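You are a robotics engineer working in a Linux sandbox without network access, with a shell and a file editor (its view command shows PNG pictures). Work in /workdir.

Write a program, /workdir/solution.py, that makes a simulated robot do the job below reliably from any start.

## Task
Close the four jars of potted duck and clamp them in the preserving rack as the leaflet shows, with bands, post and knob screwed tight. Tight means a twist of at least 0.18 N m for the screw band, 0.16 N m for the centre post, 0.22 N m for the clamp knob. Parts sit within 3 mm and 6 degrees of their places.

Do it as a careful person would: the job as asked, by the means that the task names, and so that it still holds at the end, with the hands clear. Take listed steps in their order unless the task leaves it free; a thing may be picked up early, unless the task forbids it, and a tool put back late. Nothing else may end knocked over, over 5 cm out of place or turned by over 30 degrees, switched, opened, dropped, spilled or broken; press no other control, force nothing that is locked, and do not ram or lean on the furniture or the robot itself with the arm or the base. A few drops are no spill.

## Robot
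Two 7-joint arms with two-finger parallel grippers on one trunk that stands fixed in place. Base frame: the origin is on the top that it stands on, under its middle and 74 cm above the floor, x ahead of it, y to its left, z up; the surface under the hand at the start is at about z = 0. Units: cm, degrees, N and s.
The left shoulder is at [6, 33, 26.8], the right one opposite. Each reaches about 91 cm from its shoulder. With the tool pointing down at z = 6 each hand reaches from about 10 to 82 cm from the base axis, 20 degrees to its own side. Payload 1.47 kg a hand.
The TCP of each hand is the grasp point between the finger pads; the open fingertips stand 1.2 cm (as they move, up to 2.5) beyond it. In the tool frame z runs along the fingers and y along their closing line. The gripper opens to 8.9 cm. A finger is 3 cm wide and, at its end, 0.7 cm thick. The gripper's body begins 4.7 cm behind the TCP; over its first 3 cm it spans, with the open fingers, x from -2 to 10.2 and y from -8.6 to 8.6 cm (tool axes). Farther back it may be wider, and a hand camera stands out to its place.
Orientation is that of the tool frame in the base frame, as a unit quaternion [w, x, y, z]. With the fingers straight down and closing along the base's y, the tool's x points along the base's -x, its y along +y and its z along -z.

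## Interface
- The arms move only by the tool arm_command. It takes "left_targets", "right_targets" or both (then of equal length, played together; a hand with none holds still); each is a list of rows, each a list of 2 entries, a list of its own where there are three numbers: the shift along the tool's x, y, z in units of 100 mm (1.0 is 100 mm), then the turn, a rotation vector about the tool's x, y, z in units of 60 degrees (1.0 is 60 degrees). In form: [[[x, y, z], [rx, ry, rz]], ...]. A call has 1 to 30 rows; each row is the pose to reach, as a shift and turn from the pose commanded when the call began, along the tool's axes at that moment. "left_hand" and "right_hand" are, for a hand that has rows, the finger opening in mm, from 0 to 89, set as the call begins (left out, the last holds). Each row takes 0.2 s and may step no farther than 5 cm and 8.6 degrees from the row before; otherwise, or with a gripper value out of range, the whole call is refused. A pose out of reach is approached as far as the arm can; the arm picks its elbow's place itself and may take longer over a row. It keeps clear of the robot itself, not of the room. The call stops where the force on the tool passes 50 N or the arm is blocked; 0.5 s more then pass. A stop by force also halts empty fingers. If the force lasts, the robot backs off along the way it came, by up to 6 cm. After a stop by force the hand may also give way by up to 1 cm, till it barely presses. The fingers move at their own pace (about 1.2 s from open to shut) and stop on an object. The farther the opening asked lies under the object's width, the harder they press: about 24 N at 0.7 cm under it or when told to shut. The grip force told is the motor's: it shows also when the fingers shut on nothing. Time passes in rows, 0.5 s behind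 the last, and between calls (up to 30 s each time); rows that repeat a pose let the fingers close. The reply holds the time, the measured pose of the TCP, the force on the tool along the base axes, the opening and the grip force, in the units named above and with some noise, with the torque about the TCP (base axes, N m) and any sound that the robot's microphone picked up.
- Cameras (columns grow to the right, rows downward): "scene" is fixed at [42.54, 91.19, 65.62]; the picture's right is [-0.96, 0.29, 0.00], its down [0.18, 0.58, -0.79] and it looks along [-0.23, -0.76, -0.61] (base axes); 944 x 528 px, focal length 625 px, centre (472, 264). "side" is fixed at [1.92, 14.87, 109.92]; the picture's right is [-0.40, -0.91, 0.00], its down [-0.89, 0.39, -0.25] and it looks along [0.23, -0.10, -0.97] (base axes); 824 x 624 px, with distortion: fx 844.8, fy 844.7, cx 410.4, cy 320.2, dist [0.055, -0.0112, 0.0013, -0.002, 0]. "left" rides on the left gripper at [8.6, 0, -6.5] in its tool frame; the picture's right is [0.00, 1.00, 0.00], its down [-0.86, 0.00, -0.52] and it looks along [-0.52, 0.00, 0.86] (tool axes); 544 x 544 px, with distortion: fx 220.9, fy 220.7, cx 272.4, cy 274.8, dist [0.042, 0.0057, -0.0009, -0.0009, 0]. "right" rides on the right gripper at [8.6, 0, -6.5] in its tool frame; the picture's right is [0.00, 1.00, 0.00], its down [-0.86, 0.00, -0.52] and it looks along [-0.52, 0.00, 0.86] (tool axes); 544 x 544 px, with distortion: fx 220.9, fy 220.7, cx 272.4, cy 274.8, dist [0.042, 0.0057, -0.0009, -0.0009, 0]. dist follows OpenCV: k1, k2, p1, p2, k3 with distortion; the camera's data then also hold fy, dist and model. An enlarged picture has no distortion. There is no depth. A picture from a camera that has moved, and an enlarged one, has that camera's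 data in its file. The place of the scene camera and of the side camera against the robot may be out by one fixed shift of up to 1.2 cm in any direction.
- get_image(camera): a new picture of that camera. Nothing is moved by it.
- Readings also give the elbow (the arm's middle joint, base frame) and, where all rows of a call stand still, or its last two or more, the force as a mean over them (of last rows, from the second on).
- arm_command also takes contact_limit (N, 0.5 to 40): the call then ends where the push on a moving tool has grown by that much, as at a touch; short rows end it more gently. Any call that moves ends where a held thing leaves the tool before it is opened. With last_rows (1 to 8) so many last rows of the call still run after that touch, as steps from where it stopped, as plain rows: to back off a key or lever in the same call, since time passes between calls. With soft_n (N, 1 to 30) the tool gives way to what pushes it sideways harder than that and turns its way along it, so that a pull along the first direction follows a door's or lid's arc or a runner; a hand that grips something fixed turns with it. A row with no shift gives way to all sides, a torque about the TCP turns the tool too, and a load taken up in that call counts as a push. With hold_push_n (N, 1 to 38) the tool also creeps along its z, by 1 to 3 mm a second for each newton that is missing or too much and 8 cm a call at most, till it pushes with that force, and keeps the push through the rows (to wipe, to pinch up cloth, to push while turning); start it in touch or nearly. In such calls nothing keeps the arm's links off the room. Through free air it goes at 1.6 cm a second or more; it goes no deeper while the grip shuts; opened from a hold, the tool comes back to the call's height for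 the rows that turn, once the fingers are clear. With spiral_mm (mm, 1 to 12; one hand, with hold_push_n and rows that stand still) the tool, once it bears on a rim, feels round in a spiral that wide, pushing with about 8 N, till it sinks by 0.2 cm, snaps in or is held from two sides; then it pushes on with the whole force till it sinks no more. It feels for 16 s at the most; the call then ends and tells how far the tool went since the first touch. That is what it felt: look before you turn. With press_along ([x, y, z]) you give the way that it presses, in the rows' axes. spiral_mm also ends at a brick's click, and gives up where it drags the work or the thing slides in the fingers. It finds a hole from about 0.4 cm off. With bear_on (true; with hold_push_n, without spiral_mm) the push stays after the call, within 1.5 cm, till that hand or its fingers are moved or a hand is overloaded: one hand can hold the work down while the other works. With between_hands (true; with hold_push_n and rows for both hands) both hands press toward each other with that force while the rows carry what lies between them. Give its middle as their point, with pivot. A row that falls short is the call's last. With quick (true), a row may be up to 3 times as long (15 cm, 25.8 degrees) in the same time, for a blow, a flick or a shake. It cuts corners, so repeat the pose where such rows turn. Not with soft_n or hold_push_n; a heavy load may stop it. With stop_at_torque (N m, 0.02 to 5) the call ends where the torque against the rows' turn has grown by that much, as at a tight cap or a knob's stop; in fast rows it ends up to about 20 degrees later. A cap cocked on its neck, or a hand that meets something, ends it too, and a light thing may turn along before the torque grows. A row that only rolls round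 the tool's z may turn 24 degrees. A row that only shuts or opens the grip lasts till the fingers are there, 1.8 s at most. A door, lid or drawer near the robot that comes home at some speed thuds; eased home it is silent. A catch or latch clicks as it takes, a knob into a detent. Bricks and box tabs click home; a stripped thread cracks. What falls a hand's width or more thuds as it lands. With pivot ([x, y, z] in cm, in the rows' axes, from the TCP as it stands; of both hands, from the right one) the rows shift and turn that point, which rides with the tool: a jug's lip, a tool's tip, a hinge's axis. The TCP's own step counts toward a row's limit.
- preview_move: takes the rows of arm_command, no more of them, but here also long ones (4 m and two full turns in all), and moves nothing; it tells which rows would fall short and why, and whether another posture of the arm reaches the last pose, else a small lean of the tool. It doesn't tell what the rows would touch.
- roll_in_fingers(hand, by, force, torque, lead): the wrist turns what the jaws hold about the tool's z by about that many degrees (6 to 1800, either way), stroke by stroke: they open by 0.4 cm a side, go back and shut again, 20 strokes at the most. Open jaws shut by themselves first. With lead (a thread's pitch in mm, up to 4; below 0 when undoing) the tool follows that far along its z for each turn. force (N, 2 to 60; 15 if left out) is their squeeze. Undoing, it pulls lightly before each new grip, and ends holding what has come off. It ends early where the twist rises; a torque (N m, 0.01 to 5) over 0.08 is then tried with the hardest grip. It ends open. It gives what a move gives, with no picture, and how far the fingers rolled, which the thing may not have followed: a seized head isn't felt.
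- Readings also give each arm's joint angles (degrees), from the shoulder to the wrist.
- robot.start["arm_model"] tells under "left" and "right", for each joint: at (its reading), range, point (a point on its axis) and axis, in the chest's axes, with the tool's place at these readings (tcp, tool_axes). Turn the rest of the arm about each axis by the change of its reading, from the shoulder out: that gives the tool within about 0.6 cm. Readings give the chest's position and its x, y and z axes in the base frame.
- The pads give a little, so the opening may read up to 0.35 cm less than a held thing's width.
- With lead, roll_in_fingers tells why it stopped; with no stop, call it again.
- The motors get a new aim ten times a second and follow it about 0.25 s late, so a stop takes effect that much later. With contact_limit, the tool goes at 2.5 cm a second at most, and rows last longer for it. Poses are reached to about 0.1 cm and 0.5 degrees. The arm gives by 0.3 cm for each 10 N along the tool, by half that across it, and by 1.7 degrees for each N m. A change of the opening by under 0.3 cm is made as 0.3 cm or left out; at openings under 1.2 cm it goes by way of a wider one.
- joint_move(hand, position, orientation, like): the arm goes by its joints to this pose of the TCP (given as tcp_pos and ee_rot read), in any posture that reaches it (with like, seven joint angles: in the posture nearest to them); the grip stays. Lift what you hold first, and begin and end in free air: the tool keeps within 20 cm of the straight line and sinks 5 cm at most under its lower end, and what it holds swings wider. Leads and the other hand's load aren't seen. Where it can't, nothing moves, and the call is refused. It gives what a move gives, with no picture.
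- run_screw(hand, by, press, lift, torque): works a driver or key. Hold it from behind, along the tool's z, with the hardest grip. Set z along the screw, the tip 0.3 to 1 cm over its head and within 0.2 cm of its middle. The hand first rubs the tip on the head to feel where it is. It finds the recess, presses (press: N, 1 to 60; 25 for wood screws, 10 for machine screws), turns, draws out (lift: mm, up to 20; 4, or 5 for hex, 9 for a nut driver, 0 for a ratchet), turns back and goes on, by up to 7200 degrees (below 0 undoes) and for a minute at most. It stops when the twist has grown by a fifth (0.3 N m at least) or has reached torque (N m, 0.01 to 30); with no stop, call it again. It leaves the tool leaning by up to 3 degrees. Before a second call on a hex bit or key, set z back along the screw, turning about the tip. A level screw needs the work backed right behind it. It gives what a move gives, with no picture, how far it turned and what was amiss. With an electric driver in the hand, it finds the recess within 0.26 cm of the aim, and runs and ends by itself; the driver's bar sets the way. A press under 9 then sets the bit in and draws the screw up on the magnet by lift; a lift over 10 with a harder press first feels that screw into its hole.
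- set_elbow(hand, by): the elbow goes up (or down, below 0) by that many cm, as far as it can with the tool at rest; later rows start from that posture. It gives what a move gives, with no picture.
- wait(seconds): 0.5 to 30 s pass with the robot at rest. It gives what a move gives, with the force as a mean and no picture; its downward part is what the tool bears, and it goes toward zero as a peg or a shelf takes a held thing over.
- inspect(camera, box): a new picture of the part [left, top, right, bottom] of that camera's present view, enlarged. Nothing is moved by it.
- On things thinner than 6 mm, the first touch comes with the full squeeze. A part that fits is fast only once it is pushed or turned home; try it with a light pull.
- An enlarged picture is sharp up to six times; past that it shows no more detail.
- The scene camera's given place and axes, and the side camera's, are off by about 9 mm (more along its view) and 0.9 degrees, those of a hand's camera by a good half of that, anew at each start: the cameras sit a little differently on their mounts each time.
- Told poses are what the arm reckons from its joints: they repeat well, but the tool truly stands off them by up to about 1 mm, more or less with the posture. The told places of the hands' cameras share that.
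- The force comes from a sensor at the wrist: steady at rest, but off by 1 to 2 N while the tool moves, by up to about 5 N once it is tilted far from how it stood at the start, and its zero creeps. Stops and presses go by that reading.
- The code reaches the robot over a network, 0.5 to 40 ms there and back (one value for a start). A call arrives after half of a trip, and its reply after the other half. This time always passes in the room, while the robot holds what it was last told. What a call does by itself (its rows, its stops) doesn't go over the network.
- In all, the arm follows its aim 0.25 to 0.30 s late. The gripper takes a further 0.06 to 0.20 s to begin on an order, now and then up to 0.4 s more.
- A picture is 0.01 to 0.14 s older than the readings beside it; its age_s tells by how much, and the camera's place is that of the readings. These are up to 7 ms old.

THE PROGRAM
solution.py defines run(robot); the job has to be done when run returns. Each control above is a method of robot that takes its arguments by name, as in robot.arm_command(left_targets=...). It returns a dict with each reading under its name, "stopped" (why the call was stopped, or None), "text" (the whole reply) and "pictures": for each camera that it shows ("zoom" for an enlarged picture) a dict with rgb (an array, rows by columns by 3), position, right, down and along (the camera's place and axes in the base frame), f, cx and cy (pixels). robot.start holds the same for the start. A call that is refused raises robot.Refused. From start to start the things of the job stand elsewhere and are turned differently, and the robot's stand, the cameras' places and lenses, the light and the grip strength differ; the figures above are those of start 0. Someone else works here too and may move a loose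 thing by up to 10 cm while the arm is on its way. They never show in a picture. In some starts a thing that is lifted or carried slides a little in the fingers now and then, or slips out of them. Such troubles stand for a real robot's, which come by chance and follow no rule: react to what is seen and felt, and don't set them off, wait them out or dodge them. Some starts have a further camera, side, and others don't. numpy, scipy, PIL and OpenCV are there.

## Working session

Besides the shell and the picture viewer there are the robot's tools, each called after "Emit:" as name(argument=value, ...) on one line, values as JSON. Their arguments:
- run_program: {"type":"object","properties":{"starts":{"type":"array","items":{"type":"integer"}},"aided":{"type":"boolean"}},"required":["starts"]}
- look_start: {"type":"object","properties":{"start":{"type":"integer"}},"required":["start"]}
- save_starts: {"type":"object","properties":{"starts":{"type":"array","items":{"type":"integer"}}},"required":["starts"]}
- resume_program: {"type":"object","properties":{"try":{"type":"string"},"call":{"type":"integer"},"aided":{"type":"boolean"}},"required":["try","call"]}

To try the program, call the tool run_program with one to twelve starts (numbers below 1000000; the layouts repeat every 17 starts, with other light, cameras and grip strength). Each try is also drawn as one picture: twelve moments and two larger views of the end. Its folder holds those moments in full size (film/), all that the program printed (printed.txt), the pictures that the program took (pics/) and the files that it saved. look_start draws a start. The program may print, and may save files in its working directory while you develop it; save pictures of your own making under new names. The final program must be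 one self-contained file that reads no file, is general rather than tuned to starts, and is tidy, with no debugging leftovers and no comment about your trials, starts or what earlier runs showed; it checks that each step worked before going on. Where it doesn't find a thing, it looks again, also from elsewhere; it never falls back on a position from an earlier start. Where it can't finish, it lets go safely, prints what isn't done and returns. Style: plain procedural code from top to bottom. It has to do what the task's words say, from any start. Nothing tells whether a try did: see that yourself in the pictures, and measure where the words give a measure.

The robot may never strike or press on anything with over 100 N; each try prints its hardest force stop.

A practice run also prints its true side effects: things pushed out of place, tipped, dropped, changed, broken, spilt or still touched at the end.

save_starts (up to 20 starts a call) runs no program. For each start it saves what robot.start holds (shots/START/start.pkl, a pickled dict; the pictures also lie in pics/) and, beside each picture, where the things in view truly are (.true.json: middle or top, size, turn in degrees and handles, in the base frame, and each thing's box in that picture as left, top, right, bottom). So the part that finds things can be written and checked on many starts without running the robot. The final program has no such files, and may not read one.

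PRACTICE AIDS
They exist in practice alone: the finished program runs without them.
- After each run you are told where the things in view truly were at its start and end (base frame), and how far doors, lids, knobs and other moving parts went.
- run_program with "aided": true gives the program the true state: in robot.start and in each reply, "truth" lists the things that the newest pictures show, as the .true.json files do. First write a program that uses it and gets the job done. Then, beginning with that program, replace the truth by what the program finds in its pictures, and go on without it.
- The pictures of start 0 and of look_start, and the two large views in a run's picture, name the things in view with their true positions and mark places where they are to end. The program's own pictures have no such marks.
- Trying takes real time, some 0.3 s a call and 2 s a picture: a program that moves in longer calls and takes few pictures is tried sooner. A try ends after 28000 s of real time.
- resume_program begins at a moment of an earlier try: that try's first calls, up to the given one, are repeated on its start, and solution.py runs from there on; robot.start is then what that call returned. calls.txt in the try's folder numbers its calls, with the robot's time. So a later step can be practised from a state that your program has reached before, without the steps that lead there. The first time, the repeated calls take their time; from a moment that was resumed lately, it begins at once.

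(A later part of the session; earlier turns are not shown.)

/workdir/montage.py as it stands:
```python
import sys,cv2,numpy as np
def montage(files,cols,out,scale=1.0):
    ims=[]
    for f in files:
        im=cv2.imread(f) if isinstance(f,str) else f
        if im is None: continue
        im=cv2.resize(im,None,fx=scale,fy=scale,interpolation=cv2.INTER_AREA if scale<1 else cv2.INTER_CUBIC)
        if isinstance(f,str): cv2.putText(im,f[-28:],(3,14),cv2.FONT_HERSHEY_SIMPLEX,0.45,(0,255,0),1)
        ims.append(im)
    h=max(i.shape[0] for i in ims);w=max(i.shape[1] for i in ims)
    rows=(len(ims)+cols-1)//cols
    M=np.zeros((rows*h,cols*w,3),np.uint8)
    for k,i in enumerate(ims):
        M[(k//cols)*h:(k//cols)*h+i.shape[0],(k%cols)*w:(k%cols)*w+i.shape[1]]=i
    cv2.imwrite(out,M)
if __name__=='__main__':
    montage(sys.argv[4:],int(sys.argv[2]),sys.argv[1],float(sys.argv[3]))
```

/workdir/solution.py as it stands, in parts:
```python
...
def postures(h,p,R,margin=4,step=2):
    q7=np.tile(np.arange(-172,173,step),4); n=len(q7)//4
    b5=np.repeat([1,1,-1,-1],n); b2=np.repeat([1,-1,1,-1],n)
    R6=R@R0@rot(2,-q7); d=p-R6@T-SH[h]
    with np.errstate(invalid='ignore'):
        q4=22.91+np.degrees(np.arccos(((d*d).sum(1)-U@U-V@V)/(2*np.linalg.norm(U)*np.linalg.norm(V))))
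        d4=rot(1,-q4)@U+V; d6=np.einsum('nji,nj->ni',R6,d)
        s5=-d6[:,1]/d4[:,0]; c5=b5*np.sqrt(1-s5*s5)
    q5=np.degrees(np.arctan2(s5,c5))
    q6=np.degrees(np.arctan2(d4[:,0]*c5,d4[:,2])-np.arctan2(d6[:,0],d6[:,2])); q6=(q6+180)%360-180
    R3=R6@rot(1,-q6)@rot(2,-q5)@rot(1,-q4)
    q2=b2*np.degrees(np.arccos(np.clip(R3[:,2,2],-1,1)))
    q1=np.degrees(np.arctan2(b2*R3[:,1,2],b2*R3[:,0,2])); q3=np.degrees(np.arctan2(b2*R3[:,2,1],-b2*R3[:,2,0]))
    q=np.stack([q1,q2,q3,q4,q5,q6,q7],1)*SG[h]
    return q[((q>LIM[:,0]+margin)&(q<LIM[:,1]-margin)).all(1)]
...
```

View /workdir/v/m1.png

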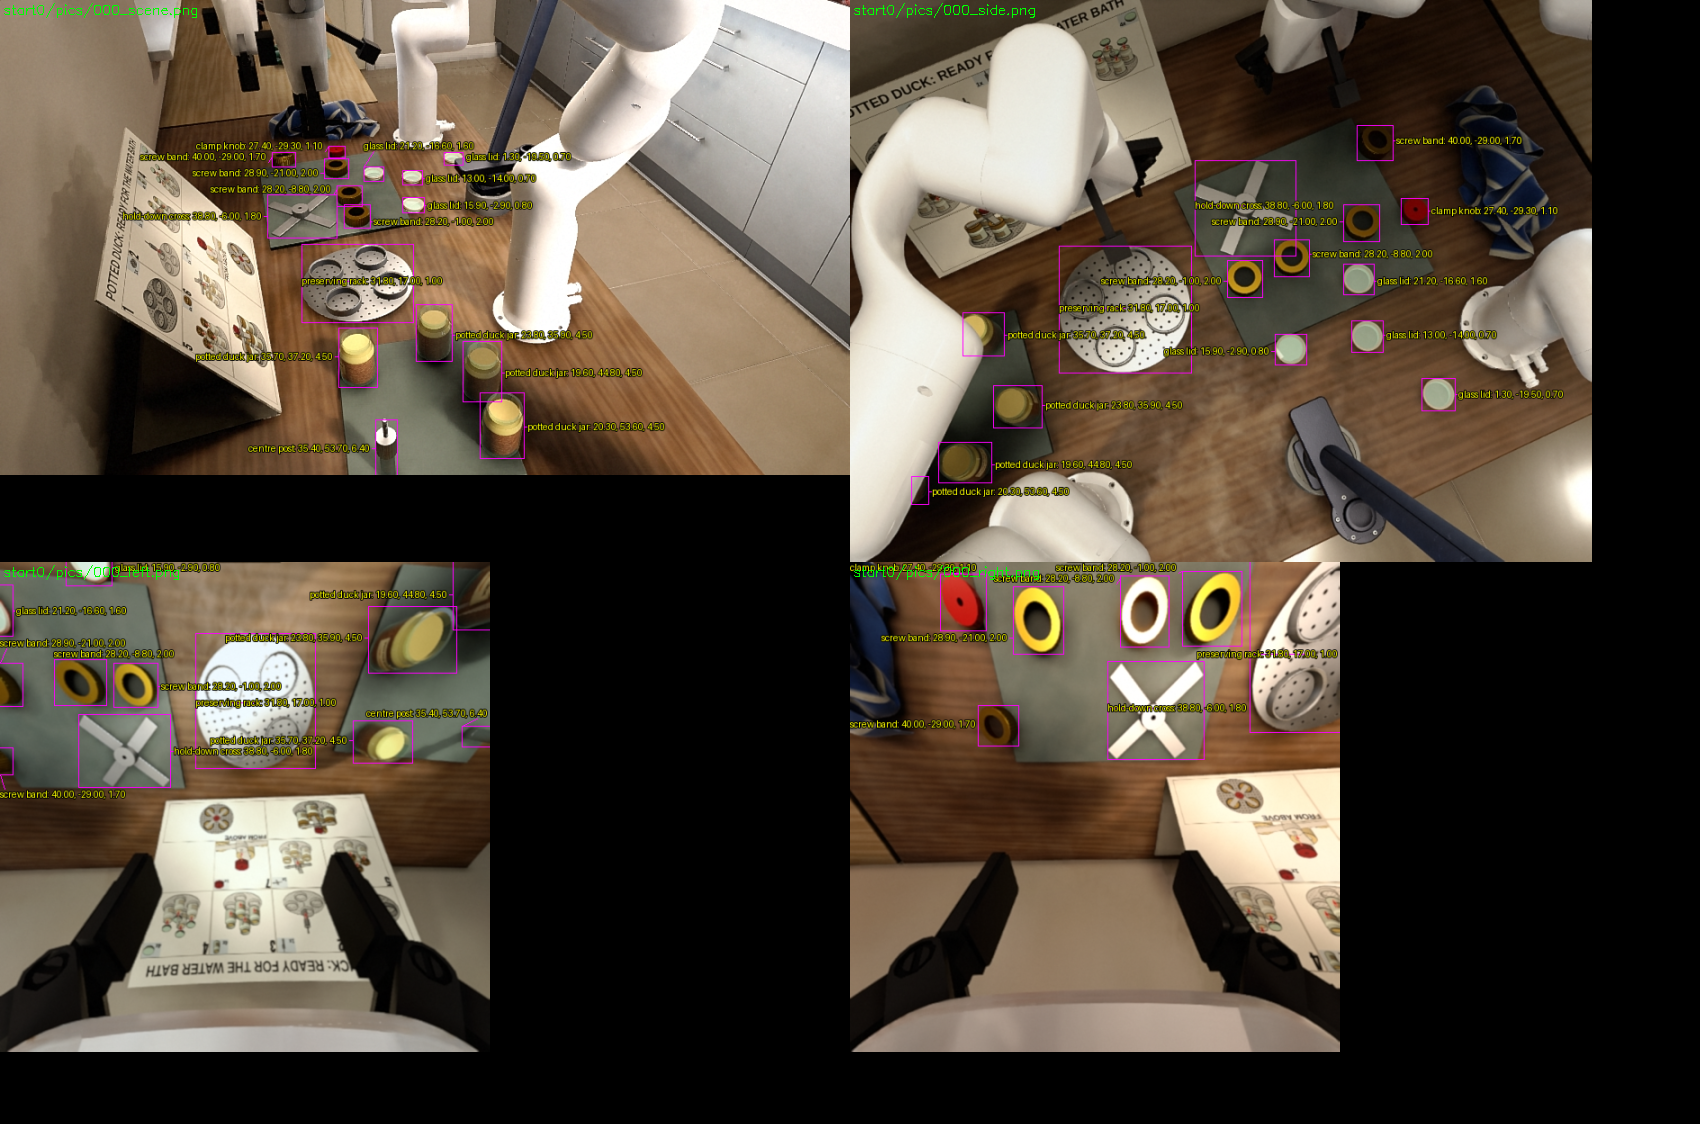

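```bash
cd /workdir && D=runs/003_start0; python montage.py v/m1.png 4 0.8 $D/jar0.png $D/lid0.png $D/lid1.png $D/band0.png $D/band1.png $D/cross0.png $D/cross1.png $D/knob0.png $D/knob1.png $D/post0.png $D/post3.png $D/rack2.png; D=runs/005_start0; python montage.py v/m2.png 4 0.8 $D/jarat0.png $D/jarin0.png $D/lidat.png $D/lidin.png $D/bandat.png $D/bandin.png runs/006_start0/lidover.png runs/006_start0/lidon.png runs/006_start0/bandover.png runs/006_start0/bandon.png runs/009_start0/h0.png runs/009_start0/h1.png
```

```text
(no output)
```

View /workdir/v/m1.png

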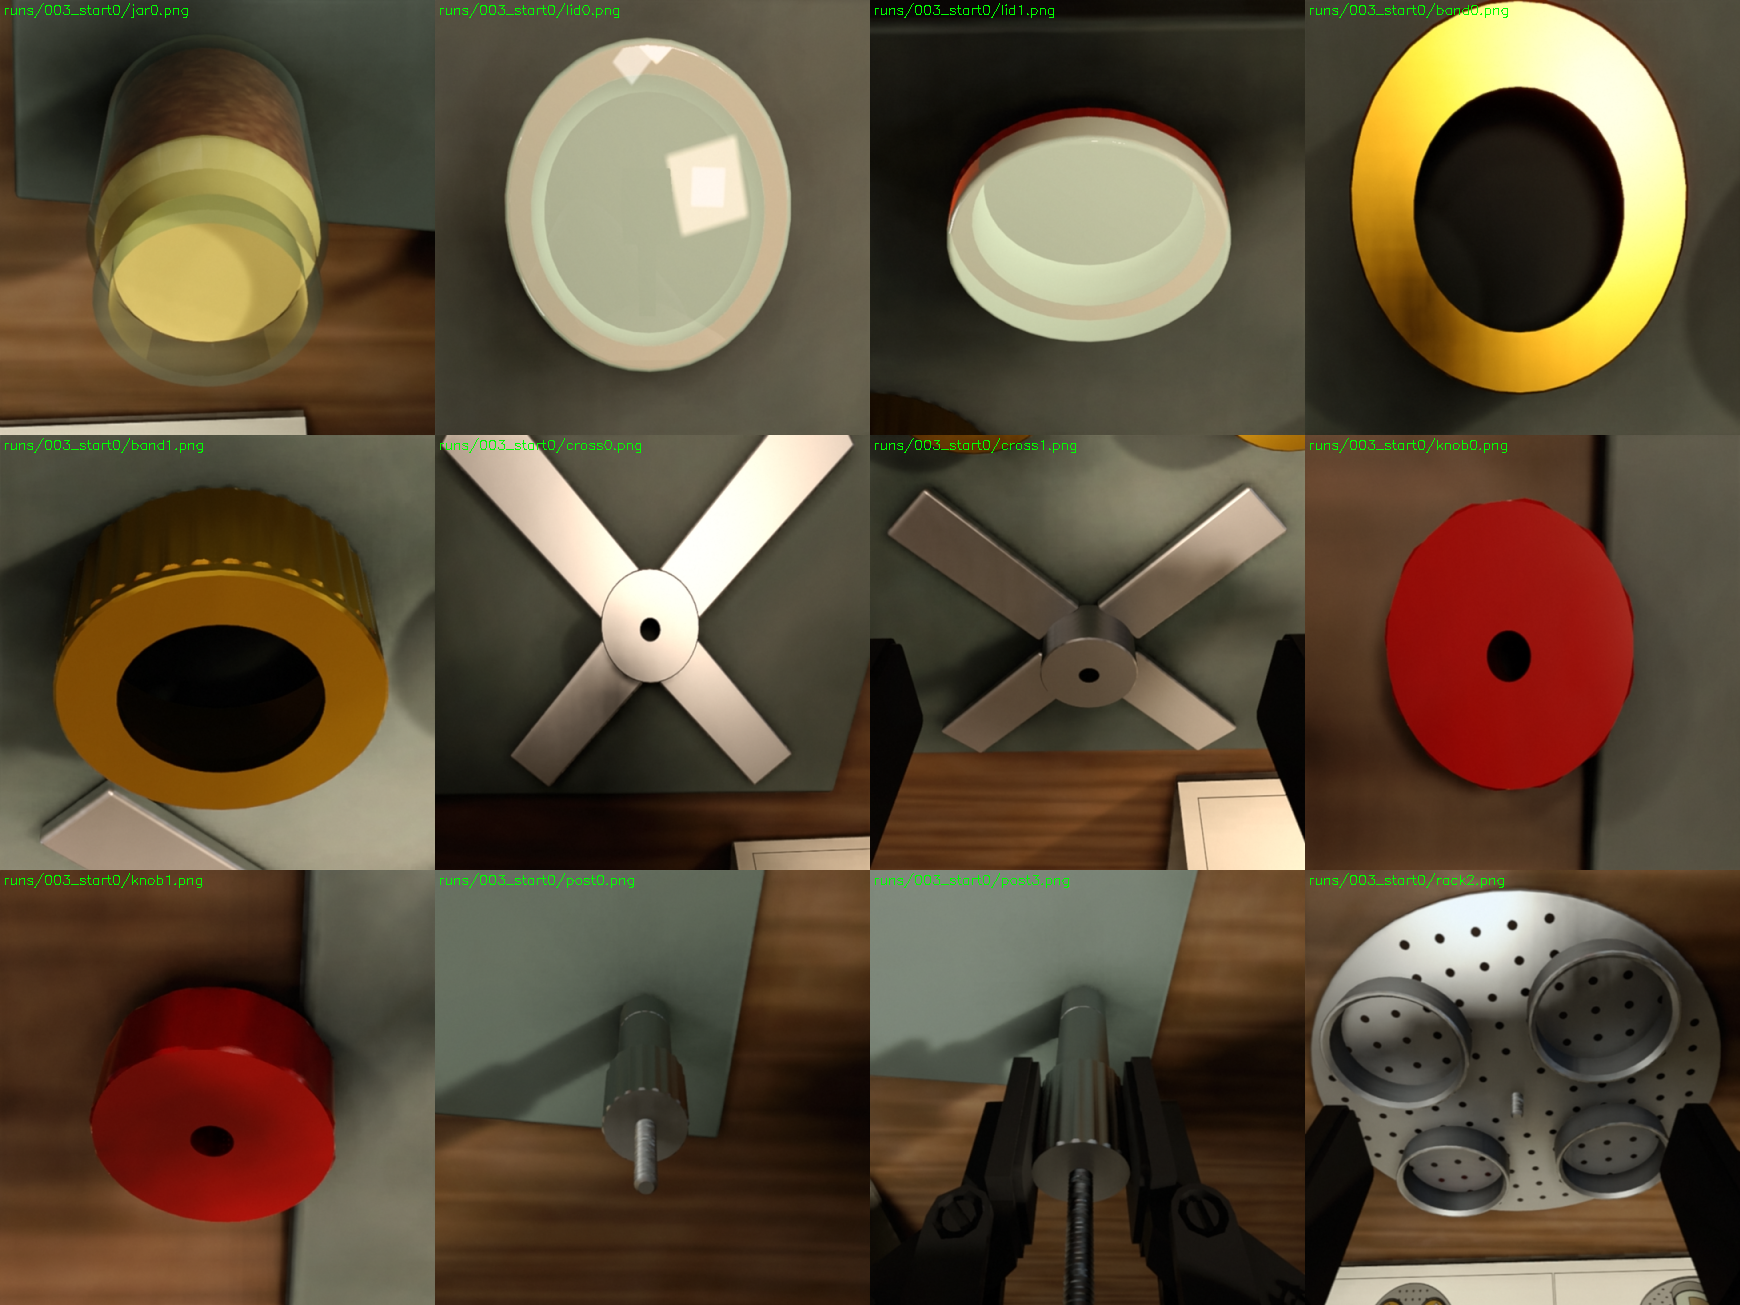

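View /workdir/v/m2.png

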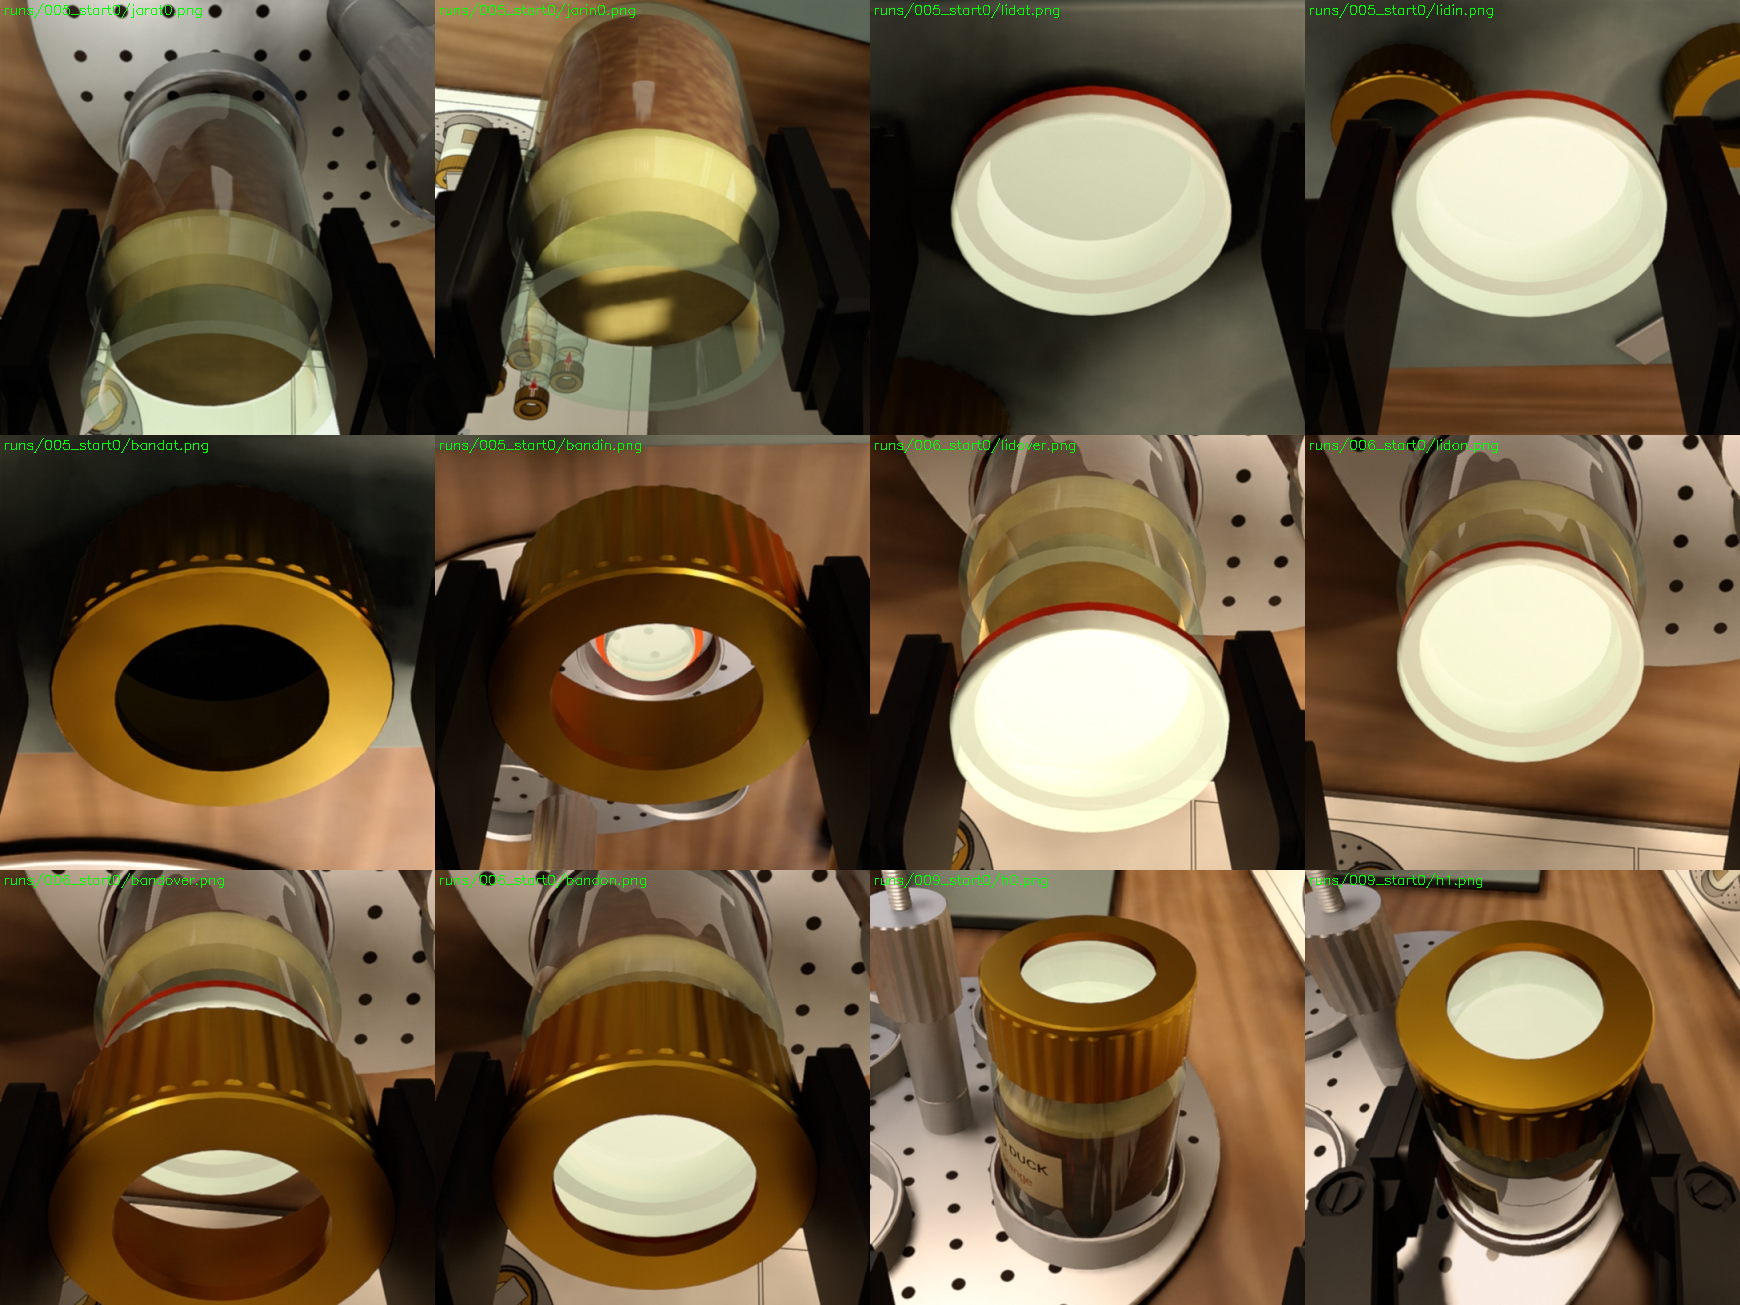

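```bash
cd /workdir && cat > dev/kin3.py <<'EOF'
import cv2
import numpy as np
from scipy.spatial.transform import Rotation

X, Y, Z = 0, 1, 2
HANDS = ("left", "right")
SIDE = {"left": 1, "right": -1}
SHOULDER = {"left": np.array([6.0, 33.0, 26.8]), "right": np.array([6.0, -33.0, 26.8])}
JOINT_SIGN = {"left": np.array([-1, 1, -1, 1, -1, 1, -1]), "right": np.ones(7)}
JOINT_LOW = np.array([-175, -116, -175, -3, -175, -95, -175])
JOINT_HIGH = np.array([175, 118, 175, 181, 175, 178, 175])
UPPER_ARM = np.array([5.25, 0, 29.3])
FOREARM = np.array([-7.75, 0, 34.25])
WRIST = np.array([-7.6, 0, 24.7])
FLANGE = np.diag([-1.0, -1.0, 1.0])
rig = {}


def spin(axis, degrees):
    angle = np.radians(degrees)
    i, j = (axis + 1) % 3, (axis + 2) % 3
    matrix = np.zeros(np.shape(angle) + (3, 3))
    matrix[..., axis, axis] = 1
    matrix[..., i, i] = matrix[..., j, j] = np.cos(angle)
    matrix[..., j, i] = np.sin(angle)
    matrix[..., i, j] = -np.sin(angle)
    return matrix


def frame(position=(0, 0, 0), rotation=np.eye(3)):
    position = np.asarray(position, float)
    pose = np.zeros(np.broadcast_shapes(position.shape[:-1], rotation.shape[:-2]) + (4, 4))
    pose[..., :3, :3], pose[..., :3, 3], pose[..., 3, 3] = rotation, position, 1
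    return pose


def pointing(position, yaw, pitch=0):
    return frame(position, spin(Z, yaw) @ spin(X, 180) @ spin(Y, pitch))


def forward(hand, joints):
    joints = np.asarray(joints) * JOINT_SIGN[hand]
    links = [spin(Z, joints[..., 0])]
    for k in range(1, 7):
        links.append(links[-1] @ spin(Y if k % 2 else Z, joints[..., k]))
    elbow = SHOULDER[hand] + links[2] @ UPPER_ARM
    wrist = elbow + links[3] @ FOREARM
    return frame(wrist + links[5] @ WRIST, links[6] @ FLANGE), links, elbow, wrist


def postures(hand, pose, margin=4):
    q7 = np.tile(np.arange(-174.0, 175, 2), 4)
    wrist_branch, shoulder_branch = np.repeat([[1, 1, -1, -1], [1, -1, 1, -1]], len(q7) // 4, axis=1)
    link6 = pose[:3, :3] @ FLANGE @ spin(Z, -q7)
    span = pose[:3, 3] - link6 @ WRIST - SHOULDER[hand]
    upper, fore = np.linalg.norm(UPPER_ARM), np.linalg.norm(FOREARM)
    bend = np.degrees(np.arccos(UPPER_ARM @ FOREARM / (upper * fore)))
    with np.errstate(invalid="ignore"):
        q4 = bend + np.degrees(np.arccos(((span ** 2).sum(1) - upper ** 2 - fore ** 2) / (2 * upper * fore)))
        span4 = spin(Y, -q4) @ UPPER_ARM + FOREARM
        span6 = np.einsum("nji,nj->ni", link6, span)
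        sin5 = -span6[:, Y] / span4[:, X]
        cos5 = wrist_branch * np.sqrt(1 - sin5 ** 2)
    q5 = np.degrees(np.arctan2(sin5, cos5))
    q6 = np.degrees(np.arctan2(span4[:, X] * cos5, span4[:, Z]) - np.arctan2(span6[:, X], span6[:, Z]))
    q6 = (q6 + 180) % 360 - 180
    link3 = link6 @ spin(Y, -q6) @ spin(Z, -q5) @ spin(Y, -q4)
    q2 = shoulder_branch * np.degrees(np.arccos(np.clip(link3[:, Z, Z], -1, 1)))
    q1 = np.degrees(np.arctan2(shoulder_branch * link3[:, Y, Z], shoulder_branch * link3[:, X, Z]))
    q3 = np.degrees(np.arctan2(shoulder_branch * link3[:, Z, Y], -shoulder_branch * link3[:, Z, X]))
    joints = np.stack([q1, q2, q3, q4, q5, q6, q7], 1) * JOINT_SIGN[hand]
    return joints[((joints > JOINT_LOW + margin) & (joints < JOINT_HIGH - margin)).all(1)]
EOF
cp dev/kin3.py solution.py; cat >> solution.py <<'EOF'
import pickle,time
def jm(robot,h,pose):
    q=postures(h,pose); b=q[np.argmin(np.abs(q[:,2])+np.abs(q[:,4])+200*(q[:,5]<0))]
    x,y,z,w=Rotation.from_matrix(pose[:3,:3]).as_quat()
    r=robot.joint_move(hand=h,position=pose[:3,3].tolist(),orientation=[w,x,y,z],like=b.tolist())
    print(h,r['time_s'],np.round(b),r[h+'_joint angles'],r[h+'_tcp_pos'],r['stopped']); return r
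def run(robot):
    out=[]
    for h,y in (('right',-25),('left',20),('left',58),('right',2)):
        r=jm(robot,h,pointing([21,y,38],0,10))
        g=robot.get_image(camera=h); d=dict(hand=h,full=g['pictures'][h],tiles=[],truth=g.get('truth'))
        for b in ([0,0,190,190],[177,0,367,190],[354,0,544,190],[0,160,190,350],[177,160,367,350],[354,160,544,350]):
            d['tiles'].append(robot.inspect(camera=h,box=b)['pictures']['zoom'])
        out.append(d)
    pickle.dump(out,open('survey.pkl','wb'))
EOF
ls runs/003_start0/pics | head -8; du -sh runs; df -h /workdir | tail -1
```

```text
000_left.json
000_left.png
000_right.json
000_right.png
000_scene.json
000_scene.png
000_side.json
000_side.png
189M	runs
/dev/vda        252G  1.7G   80G   3% /
```

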